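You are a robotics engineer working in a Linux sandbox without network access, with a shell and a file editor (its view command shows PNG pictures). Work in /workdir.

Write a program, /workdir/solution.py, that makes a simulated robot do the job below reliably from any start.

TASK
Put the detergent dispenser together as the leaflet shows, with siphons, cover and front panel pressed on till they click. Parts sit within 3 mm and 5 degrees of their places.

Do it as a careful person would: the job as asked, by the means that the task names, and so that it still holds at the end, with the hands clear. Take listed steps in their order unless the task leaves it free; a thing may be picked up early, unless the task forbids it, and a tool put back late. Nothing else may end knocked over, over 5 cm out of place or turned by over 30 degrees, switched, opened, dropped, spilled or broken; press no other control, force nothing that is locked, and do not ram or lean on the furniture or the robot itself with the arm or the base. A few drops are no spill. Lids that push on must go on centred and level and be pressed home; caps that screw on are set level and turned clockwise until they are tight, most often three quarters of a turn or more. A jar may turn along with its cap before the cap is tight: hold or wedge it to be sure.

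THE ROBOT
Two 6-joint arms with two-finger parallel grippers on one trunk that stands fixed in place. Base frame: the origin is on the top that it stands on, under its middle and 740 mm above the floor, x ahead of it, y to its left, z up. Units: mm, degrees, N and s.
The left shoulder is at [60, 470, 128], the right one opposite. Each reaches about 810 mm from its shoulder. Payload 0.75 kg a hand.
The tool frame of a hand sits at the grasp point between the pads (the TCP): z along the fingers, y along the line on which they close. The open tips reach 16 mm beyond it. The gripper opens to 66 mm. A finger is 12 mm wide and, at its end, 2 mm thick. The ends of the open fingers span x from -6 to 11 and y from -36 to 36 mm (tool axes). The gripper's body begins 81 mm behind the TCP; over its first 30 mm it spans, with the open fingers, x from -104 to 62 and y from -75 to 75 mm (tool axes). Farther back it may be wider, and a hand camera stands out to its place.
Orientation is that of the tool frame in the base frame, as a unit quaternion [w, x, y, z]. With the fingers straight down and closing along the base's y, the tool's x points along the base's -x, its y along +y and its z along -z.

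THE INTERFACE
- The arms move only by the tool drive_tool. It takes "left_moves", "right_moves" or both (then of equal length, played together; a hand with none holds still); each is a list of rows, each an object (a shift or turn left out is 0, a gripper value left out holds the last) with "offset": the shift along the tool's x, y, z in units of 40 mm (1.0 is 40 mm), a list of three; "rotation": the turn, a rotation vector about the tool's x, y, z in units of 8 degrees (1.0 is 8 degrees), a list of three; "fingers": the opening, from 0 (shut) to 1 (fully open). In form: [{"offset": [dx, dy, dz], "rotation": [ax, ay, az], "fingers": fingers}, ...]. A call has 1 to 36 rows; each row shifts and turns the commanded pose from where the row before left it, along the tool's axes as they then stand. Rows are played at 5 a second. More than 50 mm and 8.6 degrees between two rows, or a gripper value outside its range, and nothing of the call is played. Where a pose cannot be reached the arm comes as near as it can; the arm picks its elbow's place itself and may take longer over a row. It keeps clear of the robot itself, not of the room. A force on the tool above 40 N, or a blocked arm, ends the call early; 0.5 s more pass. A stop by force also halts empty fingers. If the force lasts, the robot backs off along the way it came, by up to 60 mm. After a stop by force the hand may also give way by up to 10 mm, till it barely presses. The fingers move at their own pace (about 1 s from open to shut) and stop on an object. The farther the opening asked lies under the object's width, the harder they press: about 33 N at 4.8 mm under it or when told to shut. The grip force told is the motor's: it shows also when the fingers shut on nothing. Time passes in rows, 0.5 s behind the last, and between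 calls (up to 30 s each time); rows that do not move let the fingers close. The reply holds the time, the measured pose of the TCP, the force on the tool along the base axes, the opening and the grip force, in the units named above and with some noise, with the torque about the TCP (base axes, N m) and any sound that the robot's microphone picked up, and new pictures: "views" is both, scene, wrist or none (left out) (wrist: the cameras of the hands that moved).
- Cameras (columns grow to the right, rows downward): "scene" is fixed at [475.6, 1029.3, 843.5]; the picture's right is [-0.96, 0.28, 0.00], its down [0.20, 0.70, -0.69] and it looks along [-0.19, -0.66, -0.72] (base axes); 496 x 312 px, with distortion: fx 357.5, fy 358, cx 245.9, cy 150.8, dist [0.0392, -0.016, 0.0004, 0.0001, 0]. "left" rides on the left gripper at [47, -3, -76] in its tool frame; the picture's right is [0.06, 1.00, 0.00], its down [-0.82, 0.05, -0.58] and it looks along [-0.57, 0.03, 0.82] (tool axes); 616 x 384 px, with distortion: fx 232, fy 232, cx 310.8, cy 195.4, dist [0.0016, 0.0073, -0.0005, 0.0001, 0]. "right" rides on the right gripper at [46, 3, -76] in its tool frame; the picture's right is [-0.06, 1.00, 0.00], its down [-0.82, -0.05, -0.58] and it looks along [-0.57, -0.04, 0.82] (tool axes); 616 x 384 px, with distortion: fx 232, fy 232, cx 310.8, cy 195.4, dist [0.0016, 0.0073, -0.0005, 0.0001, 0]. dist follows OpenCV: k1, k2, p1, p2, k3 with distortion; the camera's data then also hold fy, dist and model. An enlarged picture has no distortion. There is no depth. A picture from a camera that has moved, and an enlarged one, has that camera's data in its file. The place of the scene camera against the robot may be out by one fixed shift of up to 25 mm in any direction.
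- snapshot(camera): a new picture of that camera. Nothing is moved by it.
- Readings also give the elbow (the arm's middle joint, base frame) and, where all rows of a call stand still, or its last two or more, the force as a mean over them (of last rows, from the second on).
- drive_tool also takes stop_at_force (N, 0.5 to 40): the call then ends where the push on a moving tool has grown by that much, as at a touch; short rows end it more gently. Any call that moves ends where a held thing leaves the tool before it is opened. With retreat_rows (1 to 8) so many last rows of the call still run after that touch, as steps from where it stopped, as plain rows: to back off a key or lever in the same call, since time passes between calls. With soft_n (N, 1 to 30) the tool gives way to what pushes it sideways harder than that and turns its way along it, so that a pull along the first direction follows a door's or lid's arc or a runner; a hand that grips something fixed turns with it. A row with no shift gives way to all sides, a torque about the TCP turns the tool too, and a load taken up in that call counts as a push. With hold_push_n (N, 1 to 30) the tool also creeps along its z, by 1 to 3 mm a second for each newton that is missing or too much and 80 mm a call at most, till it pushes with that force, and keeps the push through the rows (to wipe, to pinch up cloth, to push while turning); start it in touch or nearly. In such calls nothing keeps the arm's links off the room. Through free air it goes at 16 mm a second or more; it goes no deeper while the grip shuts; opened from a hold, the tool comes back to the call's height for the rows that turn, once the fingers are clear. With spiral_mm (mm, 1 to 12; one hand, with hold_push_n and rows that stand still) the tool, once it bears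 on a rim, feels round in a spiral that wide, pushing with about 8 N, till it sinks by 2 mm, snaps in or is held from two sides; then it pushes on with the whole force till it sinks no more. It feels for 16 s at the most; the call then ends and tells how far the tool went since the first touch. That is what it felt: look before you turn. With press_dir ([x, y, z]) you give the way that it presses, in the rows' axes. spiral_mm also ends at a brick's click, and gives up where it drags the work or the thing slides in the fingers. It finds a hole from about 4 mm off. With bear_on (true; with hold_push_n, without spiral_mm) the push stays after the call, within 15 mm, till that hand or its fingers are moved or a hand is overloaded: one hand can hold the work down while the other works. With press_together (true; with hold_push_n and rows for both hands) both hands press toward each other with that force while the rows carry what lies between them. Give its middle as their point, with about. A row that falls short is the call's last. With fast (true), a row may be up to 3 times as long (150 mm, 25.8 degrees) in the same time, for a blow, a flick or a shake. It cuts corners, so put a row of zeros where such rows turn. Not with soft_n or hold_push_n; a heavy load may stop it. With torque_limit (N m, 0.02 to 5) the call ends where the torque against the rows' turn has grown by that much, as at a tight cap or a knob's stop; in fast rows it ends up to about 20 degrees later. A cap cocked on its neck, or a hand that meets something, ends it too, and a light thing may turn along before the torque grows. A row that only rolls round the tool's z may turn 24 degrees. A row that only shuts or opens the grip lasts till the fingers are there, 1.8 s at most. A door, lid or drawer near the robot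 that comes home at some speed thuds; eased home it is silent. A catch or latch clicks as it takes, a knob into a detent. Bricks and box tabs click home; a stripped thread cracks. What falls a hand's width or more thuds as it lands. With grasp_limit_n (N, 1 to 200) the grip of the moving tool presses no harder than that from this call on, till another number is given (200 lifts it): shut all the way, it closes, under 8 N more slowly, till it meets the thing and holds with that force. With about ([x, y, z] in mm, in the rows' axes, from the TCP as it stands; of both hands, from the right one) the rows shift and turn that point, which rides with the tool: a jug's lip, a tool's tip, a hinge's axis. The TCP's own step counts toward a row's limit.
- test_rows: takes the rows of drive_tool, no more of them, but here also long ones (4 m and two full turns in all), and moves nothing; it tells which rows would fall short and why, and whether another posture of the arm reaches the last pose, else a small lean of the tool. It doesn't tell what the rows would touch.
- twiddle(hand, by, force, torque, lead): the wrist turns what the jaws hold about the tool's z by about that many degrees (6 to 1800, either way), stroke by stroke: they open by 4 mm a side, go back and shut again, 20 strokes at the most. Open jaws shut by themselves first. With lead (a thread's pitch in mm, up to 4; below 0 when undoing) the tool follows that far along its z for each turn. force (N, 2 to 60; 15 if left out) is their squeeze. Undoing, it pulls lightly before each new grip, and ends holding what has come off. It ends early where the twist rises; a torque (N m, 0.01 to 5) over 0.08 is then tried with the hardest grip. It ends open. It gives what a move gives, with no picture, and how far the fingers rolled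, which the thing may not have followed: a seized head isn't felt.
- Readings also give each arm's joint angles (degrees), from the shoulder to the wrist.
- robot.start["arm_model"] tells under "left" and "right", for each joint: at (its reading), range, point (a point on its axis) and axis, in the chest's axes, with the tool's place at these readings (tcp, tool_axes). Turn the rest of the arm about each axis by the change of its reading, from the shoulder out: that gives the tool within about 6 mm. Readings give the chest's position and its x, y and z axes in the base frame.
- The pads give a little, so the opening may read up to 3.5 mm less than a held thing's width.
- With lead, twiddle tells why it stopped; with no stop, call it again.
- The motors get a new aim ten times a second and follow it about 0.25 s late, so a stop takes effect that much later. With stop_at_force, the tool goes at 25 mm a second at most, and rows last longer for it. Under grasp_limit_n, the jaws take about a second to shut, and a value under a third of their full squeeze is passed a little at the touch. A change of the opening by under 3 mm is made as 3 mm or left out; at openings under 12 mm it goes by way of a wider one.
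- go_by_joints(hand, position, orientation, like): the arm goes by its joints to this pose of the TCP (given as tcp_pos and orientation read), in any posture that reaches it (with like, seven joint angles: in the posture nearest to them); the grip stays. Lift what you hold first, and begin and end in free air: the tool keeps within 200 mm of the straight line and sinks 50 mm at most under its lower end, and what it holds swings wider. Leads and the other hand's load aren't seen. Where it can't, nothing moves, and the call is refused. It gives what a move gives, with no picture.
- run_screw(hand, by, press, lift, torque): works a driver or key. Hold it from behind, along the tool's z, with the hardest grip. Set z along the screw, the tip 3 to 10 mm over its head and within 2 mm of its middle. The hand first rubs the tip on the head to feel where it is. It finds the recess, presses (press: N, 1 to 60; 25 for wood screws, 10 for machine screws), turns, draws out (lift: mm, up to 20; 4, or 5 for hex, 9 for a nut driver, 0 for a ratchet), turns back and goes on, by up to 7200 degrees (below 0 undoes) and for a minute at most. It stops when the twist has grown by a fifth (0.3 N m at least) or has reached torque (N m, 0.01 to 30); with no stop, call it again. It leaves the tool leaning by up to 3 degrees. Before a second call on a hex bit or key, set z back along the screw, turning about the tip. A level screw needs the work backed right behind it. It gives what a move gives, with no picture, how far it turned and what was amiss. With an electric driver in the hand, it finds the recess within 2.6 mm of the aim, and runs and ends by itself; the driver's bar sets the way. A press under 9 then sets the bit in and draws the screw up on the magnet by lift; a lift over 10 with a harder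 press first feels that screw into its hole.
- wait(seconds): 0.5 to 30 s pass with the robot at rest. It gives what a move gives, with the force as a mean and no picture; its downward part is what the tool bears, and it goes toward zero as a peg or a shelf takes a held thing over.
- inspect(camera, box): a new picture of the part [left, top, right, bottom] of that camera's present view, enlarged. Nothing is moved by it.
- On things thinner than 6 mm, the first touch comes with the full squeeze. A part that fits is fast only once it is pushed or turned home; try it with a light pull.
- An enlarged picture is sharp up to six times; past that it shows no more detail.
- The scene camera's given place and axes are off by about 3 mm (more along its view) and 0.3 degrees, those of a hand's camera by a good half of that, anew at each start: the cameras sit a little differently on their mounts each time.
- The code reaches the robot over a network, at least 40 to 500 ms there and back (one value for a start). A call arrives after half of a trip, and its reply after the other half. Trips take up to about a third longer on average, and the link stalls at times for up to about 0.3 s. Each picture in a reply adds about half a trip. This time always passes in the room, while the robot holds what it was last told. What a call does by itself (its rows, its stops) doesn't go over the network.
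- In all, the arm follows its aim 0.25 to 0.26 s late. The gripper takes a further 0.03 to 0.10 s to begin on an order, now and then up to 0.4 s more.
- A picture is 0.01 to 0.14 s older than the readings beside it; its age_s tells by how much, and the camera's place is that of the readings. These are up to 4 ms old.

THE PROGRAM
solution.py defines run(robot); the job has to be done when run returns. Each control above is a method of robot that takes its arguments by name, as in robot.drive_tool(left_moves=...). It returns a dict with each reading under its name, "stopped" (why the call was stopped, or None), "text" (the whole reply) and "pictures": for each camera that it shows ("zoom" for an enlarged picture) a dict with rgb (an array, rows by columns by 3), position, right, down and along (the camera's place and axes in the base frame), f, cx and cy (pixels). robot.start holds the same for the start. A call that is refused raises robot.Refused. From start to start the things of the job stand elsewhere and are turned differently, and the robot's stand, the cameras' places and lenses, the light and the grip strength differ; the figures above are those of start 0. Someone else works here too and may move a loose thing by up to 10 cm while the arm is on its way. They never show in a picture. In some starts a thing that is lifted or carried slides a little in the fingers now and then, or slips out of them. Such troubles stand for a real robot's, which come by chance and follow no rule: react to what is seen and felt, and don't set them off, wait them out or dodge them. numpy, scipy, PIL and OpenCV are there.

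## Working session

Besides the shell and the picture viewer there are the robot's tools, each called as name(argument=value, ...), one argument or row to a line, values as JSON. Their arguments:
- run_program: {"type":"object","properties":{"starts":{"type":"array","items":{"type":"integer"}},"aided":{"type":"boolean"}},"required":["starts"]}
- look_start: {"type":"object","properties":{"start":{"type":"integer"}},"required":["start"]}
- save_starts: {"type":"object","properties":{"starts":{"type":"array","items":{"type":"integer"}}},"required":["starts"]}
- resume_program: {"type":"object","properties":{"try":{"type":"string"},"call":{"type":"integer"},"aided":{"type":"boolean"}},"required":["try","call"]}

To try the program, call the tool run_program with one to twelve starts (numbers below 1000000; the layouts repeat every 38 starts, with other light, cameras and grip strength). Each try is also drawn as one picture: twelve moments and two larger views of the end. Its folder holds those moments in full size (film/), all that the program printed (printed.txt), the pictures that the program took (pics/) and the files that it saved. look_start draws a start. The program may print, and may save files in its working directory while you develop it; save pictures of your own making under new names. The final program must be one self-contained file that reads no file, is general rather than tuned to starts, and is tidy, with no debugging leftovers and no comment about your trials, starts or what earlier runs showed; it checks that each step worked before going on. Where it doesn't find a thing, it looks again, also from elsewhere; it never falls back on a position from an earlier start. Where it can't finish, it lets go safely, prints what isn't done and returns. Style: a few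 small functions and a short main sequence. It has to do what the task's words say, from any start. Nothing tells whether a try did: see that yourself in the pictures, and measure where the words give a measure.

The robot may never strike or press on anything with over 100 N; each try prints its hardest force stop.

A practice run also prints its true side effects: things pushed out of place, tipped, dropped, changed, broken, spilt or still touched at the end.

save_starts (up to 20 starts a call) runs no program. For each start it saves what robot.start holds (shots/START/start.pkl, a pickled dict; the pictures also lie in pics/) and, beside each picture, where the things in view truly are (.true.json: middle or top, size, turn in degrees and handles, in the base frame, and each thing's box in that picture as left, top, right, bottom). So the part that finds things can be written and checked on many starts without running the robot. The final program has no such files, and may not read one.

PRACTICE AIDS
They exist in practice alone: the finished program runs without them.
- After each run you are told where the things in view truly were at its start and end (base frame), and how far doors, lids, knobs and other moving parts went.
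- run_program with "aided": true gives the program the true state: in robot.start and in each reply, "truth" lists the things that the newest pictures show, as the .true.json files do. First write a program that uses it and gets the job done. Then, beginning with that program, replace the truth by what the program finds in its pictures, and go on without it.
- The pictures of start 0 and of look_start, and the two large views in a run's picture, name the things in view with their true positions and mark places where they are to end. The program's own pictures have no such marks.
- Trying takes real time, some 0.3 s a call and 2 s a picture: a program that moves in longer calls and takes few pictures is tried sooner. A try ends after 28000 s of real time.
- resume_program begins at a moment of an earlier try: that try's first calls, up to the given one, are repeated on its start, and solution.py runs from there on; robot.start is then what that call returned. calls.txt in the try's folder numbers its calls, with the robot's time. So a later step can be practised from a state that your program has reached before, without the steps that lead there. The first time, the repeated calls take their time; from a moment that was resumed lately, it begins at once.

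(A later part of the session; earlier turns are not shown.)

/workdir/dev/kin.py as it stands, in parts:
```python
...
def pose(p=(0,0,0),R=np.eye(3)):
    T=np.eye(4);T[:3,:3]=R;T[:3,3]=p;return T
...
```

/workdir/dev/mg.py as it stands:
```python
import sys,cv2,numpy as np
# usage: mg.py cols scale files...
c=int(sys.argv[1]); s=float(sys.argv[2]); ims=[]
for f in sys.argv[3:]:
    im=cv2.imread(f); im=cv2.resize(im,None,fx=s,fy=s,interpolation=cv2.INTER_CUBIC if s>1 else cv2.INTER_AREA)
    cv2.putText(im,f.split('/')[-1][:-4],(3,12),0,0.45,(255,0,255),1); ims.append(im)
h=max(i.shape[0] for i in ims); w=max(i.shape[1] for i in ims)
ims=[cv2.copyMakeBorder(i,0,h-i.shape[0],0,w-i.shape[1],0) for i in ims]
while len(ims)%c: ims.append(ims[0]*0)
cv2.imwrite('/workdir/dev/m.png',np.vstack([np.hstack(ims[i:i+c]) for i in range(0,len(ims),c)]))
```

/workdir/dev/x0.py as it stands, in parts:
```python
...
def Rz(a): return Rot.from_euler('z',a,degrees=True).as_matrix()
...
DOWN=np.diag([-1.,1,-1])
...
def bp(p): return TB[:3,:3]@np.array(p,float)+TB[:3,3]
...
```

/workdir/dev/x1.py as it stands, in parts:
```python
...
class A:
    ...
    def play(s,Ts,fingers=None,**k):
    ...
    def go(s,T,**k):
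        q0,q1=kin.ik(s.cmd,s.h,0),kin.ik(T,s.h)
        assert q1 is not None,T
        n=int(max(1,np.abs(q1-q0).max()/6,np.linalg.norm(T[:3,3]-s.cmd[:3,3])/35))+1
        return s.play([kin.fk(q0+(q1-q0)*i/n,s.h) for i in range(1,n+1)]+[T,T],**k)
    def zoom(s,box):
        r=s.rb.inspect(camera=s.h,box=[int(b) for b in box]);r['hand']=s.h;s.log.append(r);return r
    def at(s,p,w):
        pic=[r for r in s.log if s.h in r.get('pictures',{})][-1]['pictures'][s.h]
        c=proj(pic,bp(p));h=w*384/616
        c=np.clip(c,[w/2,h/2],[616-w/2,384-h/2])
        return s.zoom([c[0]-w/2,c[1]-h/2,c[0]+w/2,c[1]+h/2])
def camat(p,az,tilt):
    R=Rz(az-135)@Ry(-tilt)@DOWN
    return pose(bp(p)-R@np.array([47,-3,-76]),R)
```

run_program(
  starts=[1,2,10,24,27,34,12,25],
  aided=true,
)

```text
start 1: the program ran to its end; ended at 14 s after 8 calls; force stops 0; side effects: none; picture: runs/008_start1/film.png
truly, at the start (base frame, mm): long divider middle [466.0, 362.0, 28.0], turned 135.0 degrees; liquid baffle middle [465.0, 331.0, 38.0], turned -45.0 degrees; softener insert middle [283.0, 42.0, 31.0], turned -135.0 degrees; bleach insert middle [197.0, 98.0, 31.0], turned -40.0 degrees; softener siphon middle [185.0, 204.0, 19.0], turned 158.0 degrees; bleach siphon middle [129.0, 132.0, 19.0], turned -147.0 degrees; insert cover middle [148.0, 14.0, 24.0], turned -135.0 degrees; front panel middle [625.0, 469.0, 22.0], turned 136.0 degrees; detergent dispenser middle [356.0, 224.0, 37.0], turned -135.0 degrees; grey work board middle [343.0, 237.0, 12.0], turned -135.0 degrees
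truly, at the end (base frame, mm): long divider middle [466.0, 362.0, 28.0], turned 135.0 degrees; liquid baffle middle [465.0, 331.0, 38.0], turned -45.0 degrees; softener insert middle [283.0, 42.0, 31.0], turned -135.0 degrees; bleach insert middle [197.0, 98.0, 31.0], turned -40.0 degrees; softener siphon middle [185.0, 204.0, 19.0], turned 158.0 degrees; bleach siphon middle [129.0, 132.0, 19.0], turned -147.0 degrees; insert cover middle [148.0, 14.0, 24.0], turned -135.0 degrees; front panel middle [625.0, 469.0, 22.0], turned 136.0 degrees; yellow t-shirt middle [-162.0, -115.0, 26.0], its own corners (two of the hem, then the upper outer ends) [[-155.0, -133.0, 1.0], [-138.0, -68.0, 1.0], [-127.0, -27.0, 5.0], [-166.0, -214.0, 1.0]], the middle of its top edge [-81.0, -34.0, 1.0], 24% lying open; detergent dispenser middle [356.0, 224.0, 37.0], turned -135.0 degrees; grey work board middle [343.0, 237.0, 12.0], turned -135.0 degrees
real 1798626464.6738262 15.137531757354736

start 2: the program ran to its end; ended at 18 s after 8 calls; force stops 0; side effects: none; picture: runs/008_start2/film.png
truly, at the start (base frame, mm): long divider middle [447.0, 301.0, 19.0], turned 136.0 degrees; liquid baffle middle [467.0, 332.0, 38.0], turned -45.0 degrees; softener insert middle [301.0, 17.0, 31.0], turned -45.0 degrees; bleach insert middle [193.0, 101.0, 31.0], turned 172.0 degrees; softener siphon middle [173.0, 194.0, 29.0], turned -135.0 degrees; bleach siphon middle [131.0, 152.0, 29.0], turned -135.0 degrees; insert cover middle [148.0, 14.0, 24.0], turned -135.0 degrees; front panel middle [564.0, 420.0, 25.0], turned 32.0 degrees; detergent dispenser middle [356.0, 224.0, 37.0], turned -135.0 degrees; grey work board middle [343.0, 237.0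, 12.0], turned -135.0 degrees; dispenser leaflet middle [560.0, 54.0, 133.0], turned -134.0 degrees
truly, at the end (base frame, mm): long divider middle [447.0, 301.0, 19.0], turned 136.0 degrees; liquid baffle middle [467.0, 332.0, 38.0], turned -45.0 degrees; softener insert middle [301.0, 17.0, 31.0], turned -45.0 degrees; bleach insert middle [193.0, 101.0, 31.0], turned 172.0 degrees; softener siphon middle [173.0, 194.0, 29.0], turned -135.0 degrees; bleach siphon middle [131.0, 152.0, 29.0], turned -135.0 degrees; insert cover middle [148.0, 14.0, 24.0], turned -135.0 degrees; front panel middle [564.0, 420.0, 25.0], turned 32.0 degrees; yellow t-shirt middle [-162.0, -115.0, 26.0], its own corners (two of the hem, then the upper outer ends) [[-155.0, -133.0, 1.0], [-138.0, -68.0, 1.0], [-127.0, -27.0, 5.0], [-166.0, -214.0, 1.0]], the middle of its top edge [-81.0, -34.0, 1.0], 24% lying open; detergent dispenser middle [356.0, 224.0, 37.0], turned -135.0 degrees; grey work board middle [343.0, 237.0, 12.0], turned -135.0 degrees
real 1798626464.2293882 18.0097496509552

start 10: the program ran to its end; ended at 14 s after 8 calls; force stops 0; side effects: none; picture: runs/008_start10/film.png
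truly, at the start (base frame, mm): long divider middle [520.0, 316.0, 21.0], turned -51.0 degrees; liquid baffle middle [465.0, 331.0, 38.0], turned -45.0 degrees; softener insert middle [283.0, 42.0, 31.0], turned -135.0 degrees; bleach insert middle [195.0, 110.0, 31.0], turned -159.0 degrees; softener siphon middle [173.0, 194.0, 29.0], turned -135.0 degrees; bleach siphon middle [131.0, 152.0, 29.0], turned -135.0 degrees; insert cover middle [148.0, 14.0, 24.0], turned -135.0 degrees; front panel middle [596.0, 471.0, 25.0], turned 39.0 degrees; detergent dispenser middle [356.0, 224.0, 37.0], turned -135.0 degrees; grey work board middle [343.0, 237.0, 12.0], turned -135.0 degrees
truly, at the end (base frame, mm): long divider middle [520.0, 316.0, 21.0], turned -51.0 degrees; liquid baffle middle [465.0, 331.0, 38.0], turned -45.0 degrees; softener insert middle [283.0, 42.0, 31.0], turned -135.0 degrees; bleach insert middle [195.0, 110.0, 31.0], turned -159.0 degrees; softener siphon middle [173.0, 194.0, 29.0], turned -135.0 degrees; bleach siphon middle [131.0, 152.0, 29.0], turned -135.0 degrees; insert cover middle [148.0, 14.0, 24.0], turned -135.0 degrees; front panel middle [596.0, 471.0, 25.0], turned 39.0 degrees; yellow t-shirt middle [-162.0, -115.0, 26.0], its own corners (two of the hem, then the upper outer ends) [[-155.0, -133.0, 1.0], [-138.0, -68.0, 1.0], [-127.0, -27.0, 5.0], [-166.0, -214.0, 1.0]], the middle of its top edge [-81.0, -34.0, 1.0], 24% lying open; detergent dispenser middle [356.0, 224.0, 37.0], turned -135.0 degrees; grey work board middle [343.0, 237.0, 12.0], turned -135.0 degrees
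real 1798626479.9662287 14.911583423614502

start 24: the program ran to its end; ended at 14 s after 8 calls; force stops 0; side effects: none; picture: runs/008_start24/film.png
truly, at the start (base frame, mm): long divider middle [413.0, 331.0, 19.0], turned 138.0 degrees; liquid baffle middle [467.0, 332.0, 38.0], turned -45.0 degrees; softener insert middle [305.0, 64.0, 31.0], turned 163.0 degrees; bleach insert middle [190.0, 95.0, 31.0], turned -59.0 degrees; softener siphon middle [166.0, 183.0, 19.0], turned 49.0 degrees; bleach siphon middle [119.0, 167.0, 19.0], turned 115.0 degrees; insert cover middle [148.0, 14.0, 24.0], turned -135.0 degrees; front panel middle [582.0, 464.0, 25.0], turned 144.0 degrees; detergent dispenser middle [356.0, 224.0, 37.0], turned -135.0 degrees; grey work board middle [343.0, 237.0, 12.0], turned -135.0 degrees
truly, at the end (base frame, mm): long divider middle [413.0, 331.0, 19.0], turned 138.0 degrees; liquid baffle middle [467.0, 332.0, 38.0], turned -45.0 degrees; softener insert middle [305.0, 64.0, 31.0], turned 163.0 degrees; bleach insert middle [190.0, 95.0, 31.0], turned -59.0 degrees; softener siphon middle [166.0, 183.0, 19.0], turned 49.0 degrees; bleach siphon middle [119.0, 167.0, 19.0], turned 115.0 degrees; insert cover middle [148.0, 14.0, 24.0], turned -135.0 degrees; front panel middle [582.0, 464.0, 25.0], turned 144.0 degrees; yellow t-shirt middle [-162.0, -115.0, 26.0], its own corners (two of the hem, then the upper outer ends) [[-155.0, -133.0, 1.0], [-138.0, -68.0, 1.0], [-127.0, -27.0, 5.0], [-166.0, -214.0, 1.0]], the middle of its top edge [-81.0, -34.0, 1.0], 24% lying open; detergent dispenser middle [356.0, 224.0, 37.0], turned -135.0 degrees; grey work board middle [343.0, 237.0, 12.0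], turned -135.0 degrees
real 1798626482.803547 14.468124151229858

start 27: the program ran to its end; ended at 14 s after 8 calls; force stops 0; side effects: none; picture: runs/008_start27/film.png
truly, at the start (base frame, mm): long divider middle [405.0, 324.0, 29.0], turned 135.0 degrees; liquid baffle middle [467.0, 332.0, 38.0], turned -45.0 degrees; softener insert middle [342.0, 56.0, 31.0], turned 136.0 degrees; bleach insert middle [192.0, 115.0, 31.0], turned -167.0 degrees; softener siphon middle [173.0, 194.0, 29.0], turned -135.0 degrees; bleach siphon middle [131.0, 152.0, 29.0], turned -135.0 degrees; insert cover middle [148.0, 14.0, 24.0], turned -135.0 degrees; front panel middle [598.0, 475.0, 25.0], turned -40.0 degrees; detergent dispenser middle [356.0, 224.0, 37.0], turned -135.0 degrees; grey work board middle [343.0, 237.0, 12.0], turned -135.0 degrees; dispenser leaflet middle [592.0, 79.0, 133.0], turned -134.0 degrees
truly, at the end (base frame, mm): long divider middle [405.0, 324.0, 29.0], turned 135.0 degrees; liquid baffle middle [467.0, 332.0, 38.0], turned -45.0 degrees; softener insert middle [342.0, 56.0, 31.0], turned 136.0 degrees; bleach insert middle [192.0, 115.0, 31.0], turned -167.0 degrees; softener siphon middle [173.0, 194.0, 29.0], turned -135.0 degrees; bleach siphon middle [131.0, 152.0, 29.0], turned -135.0 degrees; insert cover middle [148.0, 14.0, 24.0], turned -135.0 degrees; front panel middle [598.0, 475.0, 25.0], turned -40.0 degrees; yellow t-shirt middle [-162.0, -115.0, 26.0], its own corners (two of the hem, then the upper outer ends) [[-155.0, -133.0, 1.0], [-138.0, -68.0, 1.0], [-127.0, -27.0, 5.0], [-166.0, -214.0, 1.0]], the middle of its top edge [-81.0, -34.0, 1.0], 24% lying open; detergent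 dispenser middle [356.0, 224.0, 37.0], turned -135.0 degrees; grey work board middle [343.0, 237.0, 12.0], turned -135.0 degrees
real 1798626464.699244 16.09550428390503

start 34: the program ran to its end; ended at 19 s after 8 calls; force stops 0; side effects: none; picture: runs/008_start34/film.png
truly, at the start (base frame, mm): long divider middle [457.0, 392.0, 19.0], turned -8.0 degrees; liquid baffle middle [467.0, 332.0, 38.0], turned -45.0 degrees; softener insert middle [283.0, 42.0, 31.0], turned -135.0 degrees; bleach insert middle [243.0, 121.0, 31.0], turned 144.0 degrees; softener siphon middle [179.0, 213.0, 19.0], turned -91.0 degrees; bleach siphon middle [112.0, 156.0, 19.0], turned -4.0 degrees; insert cover middle [148.0, 14.0, 24.0], turned -135.0 degrees; front panel middle [568.0, 434.0, 47.0], turned 135.0 degrees; detergent dispenser middle [356.0, 224.0, 37.0], turned -135.0 degrees; grey work board middle [343.0, 237.0, 12.0], turned -135.0 degrees
truly, at the end (base frame, mm): long divider middle [457.0, 392.0, 19.0], turned -8.0 degrees; liquid baffle middle [467.0, 332.0, 38.0], turned -45.0 degrees; softener insert middle [283.0, 42.0, 31.0], turned -135.0 degrees; bleach insert middle [243.0, 121.0, 31.0], turned 144.0 degrees; softener siphon middle [179.0, 213.0, 19.0], turned -91.0 degrees; bleach siphon middle [112.0, 156.0, 19.0], turned -4.0 degrees; insert cover middle [148.0, 14.0, 24.0], turned -135.0 degrees; front panel middle [568.0, 434.0, 47.0], turned 135.0 degrees; yellow t-shirt middle [-162.0, -115.0, 26.0], its own corners (two of the hem, then the upper outer ends) [[-155.0, -133.0, 1.0], [-138.0, -68.0, 1.0], [-127.0, -27.0, 5.0], [-166.0, -214.0, 1.0]], the middle of its top edge [-81.0, -34.0, 1.0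], 24% lying open; detergent dispenser middle [356.0, 224.0, 37.0], turned -135.0 degrees; grey work board middle [343.0, 237.0, 12.0], turned -135.0 degrees
real 1798626480.1445556 17.4585440158844

start 12: the program ran to its end; ended at 14 s after 8 calls; force stops 0; side effects: none; picture: runs/008_start12/film.png
truly, at the start (base frame, mm): long divider middle [516.0, 382.0, 35.0], turned -45.0 degrees; liquid baffle middle [467.0, 332.0, 38.0], turned -45.0 degrees; softener insert middle [309.0, 47.0, 31.0], turned 135.0 degrees; bleach insert middle [207.0, 84.0, 31.0], turned -39.0 degrees; softener siphon middle [173.0, 194.0, 29.0], turned -135.0 degrees; bleach siphon middle [153.0, 150.0, 19.0], turned -45.0 degrees; insert cover middle [148.0, 14.0, 24.0], turned -135.0 degrees; front panel middle [579.0, 458.0, 25.0], turned -58.0 degrees; detergent dispenser middle [356.0, 224.0, 37.0], turned -135.0 degrees; grey work board middle [343.0, 237.0, 12.0], turned -135.0 degrees; dispenser leaflet middle [572.0, 69.0, 133.0], turned -136.0 degrees
truly, at the end (base frame, mm): long divider middle [516.0, 382.0, 35.0], turned -45.0 degrees; liquid baffle middle [467.0, 332.0, 38.0], turned -45.0 degrees; softener insert middle [309.0, 47.0, 31.0], turned 135.0 degrees; bleach insert middle [207.0, 84.0, 31.0], turned -39.0 degrees; softener siphon middle [173.0, 194.0, 29.0], turned -135.0 degrees; bleach siphon middle [153.0, 150.0, 19.0], turned -45.0 degrees; insert cover middle [148.0, 14.0, 24.0], turned -135.0 degrees; front panel middle [579.0, 458.0, 25.0], turned -58.0 degrees; yellow t-shirt middle [-162.0, -115.0, 26.0], its own corners (two of the hem, then the upper outer ends) [[-155.0, -133.0, 1.0], [-138.0, -68.0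, 1.0], [-127.0, -27.0, 5.0], [-166.0, -214.0, 1.0]], the middle of its top edge [-81.0, -34.0, 1.0], 24% lying open; detergent dispenser middle [356.0, 224.0, 37.0], turned -135.0 degrees; grey work board middle [343.0, 237.0, 12.0], turned -135.0 degrees
real 1798626464.467952 15.160288572311401

start 25: the program ran to its end; ended at 16 s after 8 calls; force stops 0; side effects: none; picture: runs/008_start25/film.png
truly, at the start (base frame, mm): long divider middle [491.0, 346.0, 22.0], turned -45.0 degrees; liquid baffle middle [465.0, 331.0, 38.0], turned -45.0 degrees; softener insert middle [283.0, 42.0, 31.0], turned -135.0 degrees; bleach insert middle [219.0, 106.0, 31.0], turned -135.0 degrees; softener siphon middle [157.0, 180.0, 19.0], turned 114.0 degrees; bleach siphon middle [131.0, 152.0, 29.0], turned -135.0 degrees; insert cover middle [148.0, 14.0, 24.0], turned -135.0 degrees; front panel middle [609.0, 471.0, 25.0], turned 120.0 degrees; detergent dispenser middle [356.0, 224.0, 37.0], turned -135.0 degrees; grey work board middle [343.0, 237.0, 12.0], turned -135.0 degrees; dispenser leaflet middle [496.0, 1.0, 133.0], turned -138.0 degrees
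truly, at the end (base frame, mm): long divider middle [491.0, 346.0, 22.0], turned -45.0 degrees; liquid baffle middle [465.0, 331.0, 38.0], turned -45.0 degrees; softener insert middle [283.0, 42.0, 31.0], turned -135.0 degrees; bleach insert middle [219.0, 106.0, 31.0], turned -135.0 degrees; softener siphon middle [157.0, 180.0, 19.0], turned 114.0 degrees; bleach siphon middle [131.0, 152.0, 29.0], turned -135.0 degrees; insert cover middle [148.0, 14.0, 24.0], turned -135.0 degrees; front panel middle [609.0, 471.0, 25.0], turned 120.0 degrees; yellow t-shirt middle [-162.0, -115.0, 26.0], its own corners (two of the hem, then the upper outer ends) [[-155.0, -133.0, 1.0], [-138.0, -68.0, 1.0], [-127.0, -27.0, 5.0], [-166.0, -214.0, 1.0]], the middle of its top edge [-81.0, -34.0, 1.0], 24% lying open; dispenser leaflet middle [496.0, 1.0, 133.0], turned -138.0 degrees; detergent dispenser middle [356.0, 224.0, 37.0], turned -135.0 degrees; grey work board middle [343.0, 237.0, 12.0], turned -135.0 degrees
real 1798626482.8102415 15.115672826766968
```

```bash
cd /workdir; ls runs; cat runs/008_*/printed.txt; ls runs/008_start1/pics/*.png
```

```text
002_start1
004_start6
005_start28
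006_start28
007_start0
007_start1
007_start2
008_start1
008_start10
008_start12
008_start2
008_start24
008_start25
008_start27
008_start34
real 1798626464.6738262 15.137531757354736
real 1798626479.9662287 14.911583423614502
real 1798626464.467952 15.160288572311401
real 1798626464.2293882 18.0097496509552
real 1798626482.803547 14.468124151229858
real 1798626482.8102415 15.115672826766968
real 1798626464.699244 16.09550428390503
real 1798626480.1445556 17.4585440158844
runs/008_start1/pics/000_left.png
runs/008_start1/pics/000_right.png
runs/008_start1/pics/000_scene.png
runs/008_start1/pics/001_left.png
runs/008_start1/pics/002_zoom.png
runs/008_start1/pics/003_right.png
runs/008_start1/pics/005_zoom.png
runs/008_start1/pics/006_left.png
runs/008_start1/pics/007_zoom.png
runs/008_start1/pics/008_left.png
runs/008_start1/pics/010_zoom.png
```

```bash
cd /workdir; python3 dev/mg.py 3 1 runs/008_start1/pics/00[1-8]_*.png runs/008_start1/pics/010_zoom.png  runs/008_start{2,10,24,27,34,12,25}/pics/007_zoom.png
```

```text
(no output)
```

View /workdir/dev/m.png

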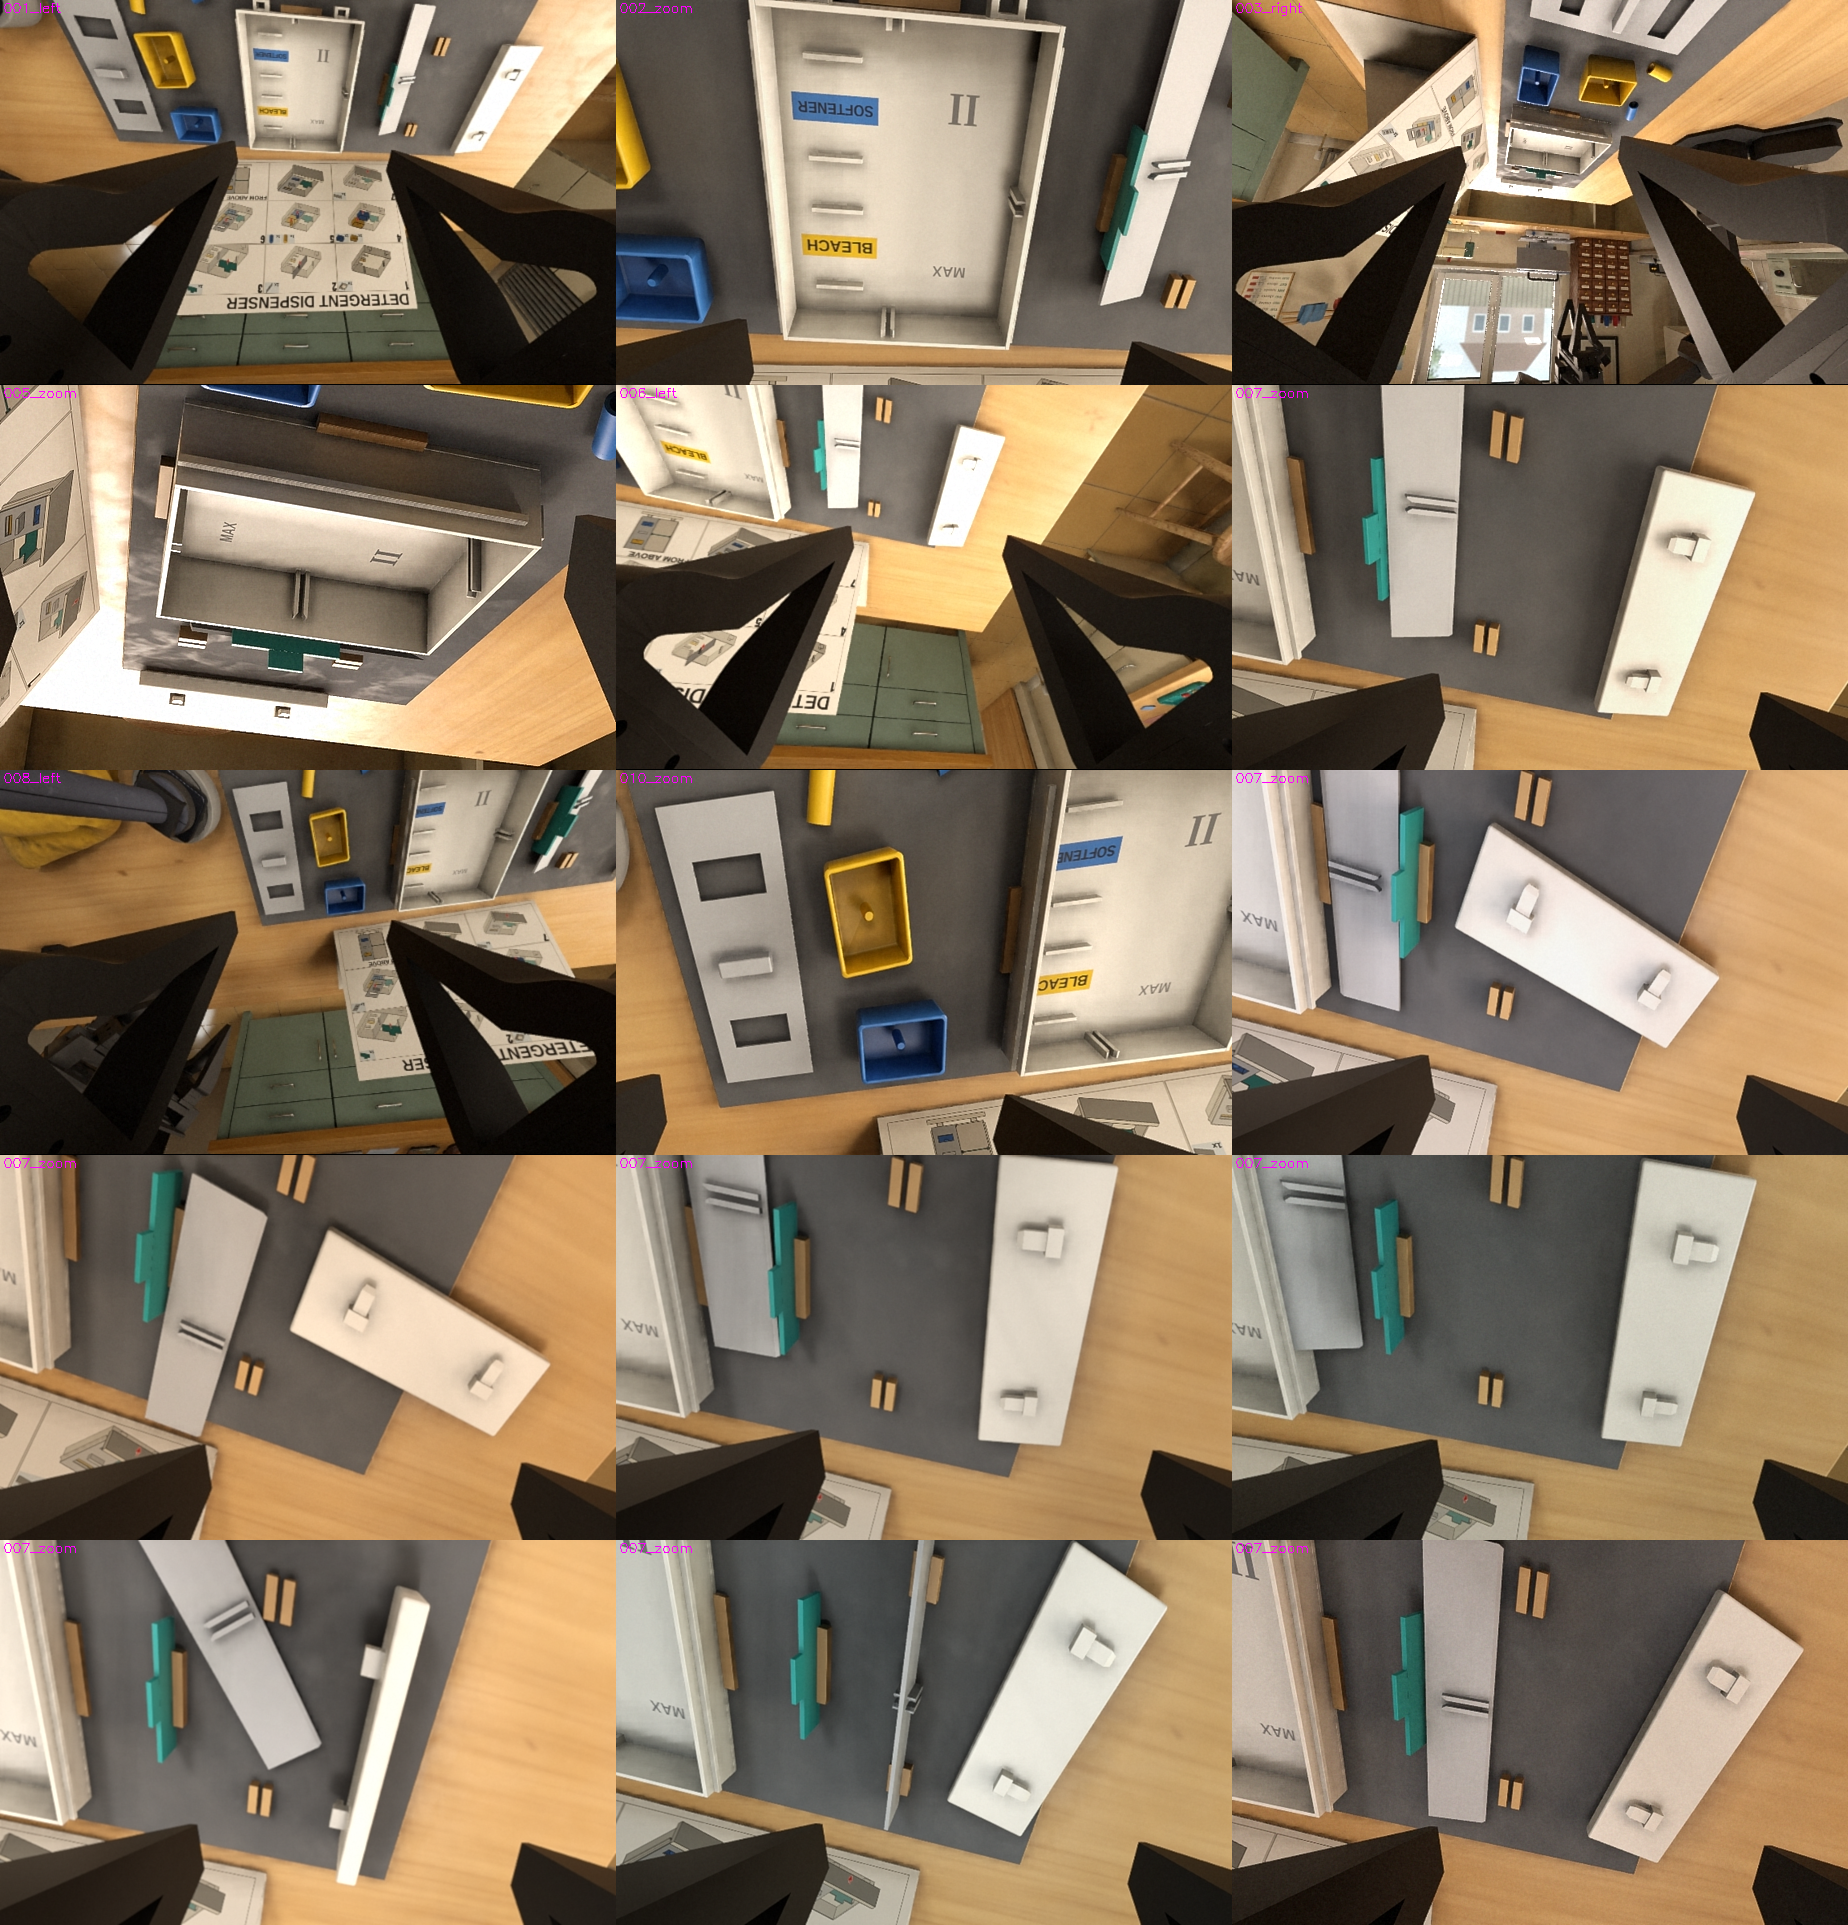

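```bash
cd /workdir; cat > solution.py <<'E'
import sys,time; sys.path.insert(0,'/workdir/dev')
from x1 import *
def run(robot):
    log=[robot.start];L=A(robot,'left',log);R=A(robot,'right',log)
    L.go(camat([190,-130,200],90,0),views='wrist')
    L.at([163,-87,19],103);L.at([208,-109,19],103)
    L.go(camat([260,-100,170],190,10),views='wrist')
    L.at([163,-87,19],103);L.at([208,-109,19],103)
    L.go(camat([80,-90,190],0,0),views='wrist')
    L.at([163,-87,19],103);L.at([208,-109,19],103)
    L.go(pose(bp([0,20,200]),Rz(-45)@DOWN))
    R.go(camat([430,40,230],183,55),views='wrist')
    for f in (1,0.5,0.2,0):
        L.play([L.cmd]*6,fingers=f,views='wrist');L.zoom([200,80,420,217])
        if f in(1,0): R.at([0,20,250],200);R.at([0,20,205],103)
    L.go(pose(bp([0,20,200]),Rz(-135)@DOWN))
    R.at([0,20,250],200);R.at([0,20,205],103)
    L.play([L.cmd]*6,fingers=1);R.at([0,20,250],200);R.at([0,20,205],103)
    pickle.dump(log,open('log.pkl','wb'))
E
```

```text
(no output)
```

run_program(
  starts=[24],
  aided=true,
)

```text
start 24: the program ran to its end; ended at 45 s after 30 calls; force stops 0; side effects: none; picture: runs/009_start24/film.png
truly, at the start (base frame, mm): long divider middle [413.0, 331.0, 19.0], turned 138.0 degrees; liquid baffle middle [467.0, 332.0, 38.0], turned -45.0 degrees; softener insert middle [305.0, 64.0, 31.0], turned 163.0 degrees; bleach insert middle [190.0, 95.0, 31.0], turned -59.0 degrees; softener siphon middle [166.0, 183.0, 19.0], turned 49.0 degrees; bleach siphon middle [119.0, 167.0, 19.0], turned 115.0 degrees; insert cover middle [148.0, 14.0, 24.0], turned -135.0 degrees; front panel middle [582.0, 464.0, 25.0], turned 144.0 degrees; detergent dispenser middle [356.0, 224.0, 37.0], turned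 -135.0 degrees; grey work board middle [343.0, 237.0, 12.0], turned -135.0 degrees
truly, at the end (base frame, mm): long divider middle [413.0, 331.0, 19.0], turned 138.0 degrees; liquid baffle middle [467.0, 332.0, 38.0], turned -45.0 degrees; softener insert middle [305.0, 64.0, 31.0], turned 163.0 degrees; bleach insert middle [190.0, 95.0, 31.0], turned -59.0 degrees; softener siphon middle [166.0, 183.0, 19.0], turned 49.0 degrees; bleach siphon middle [119.0, 167.0, 19.0], turned 115.0 degrees; insert cover middle [148.0, 14.0, 24.0], turned -135.0 degrees; front panel middle [582.0, 464.0, 25.0], turned 144.0 degrees; detergent dispenser middle [356.0, 224.0, 37.0], turned -135.0 degrees; grey work board middle [343.0, 237.0, 12.0], turned -135.0 degrees; dispenser leaflet middle [557.0, 58.0, 133.0], turned -139.0 degrees; yellow t-shirt middle [-162.0, -115.0, 26.0], its own corners (two of the hem, then the upper outer ends) [[-155.0, -133.0, 1.0], [-138.0, -68.0, 1.0], [-127.0, -27.0, 5.0], [-166.0, -214.0, 1.0]], the middle of its top edge [-81.0, -34.0, 1.0], 24% lying open
```

```bash
cd /workdir; python3 dev/mg.py 4 0.75 $(ls runs/009_start24/pics/*.png | grep -v 000_)
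```

```text
(no output)
```

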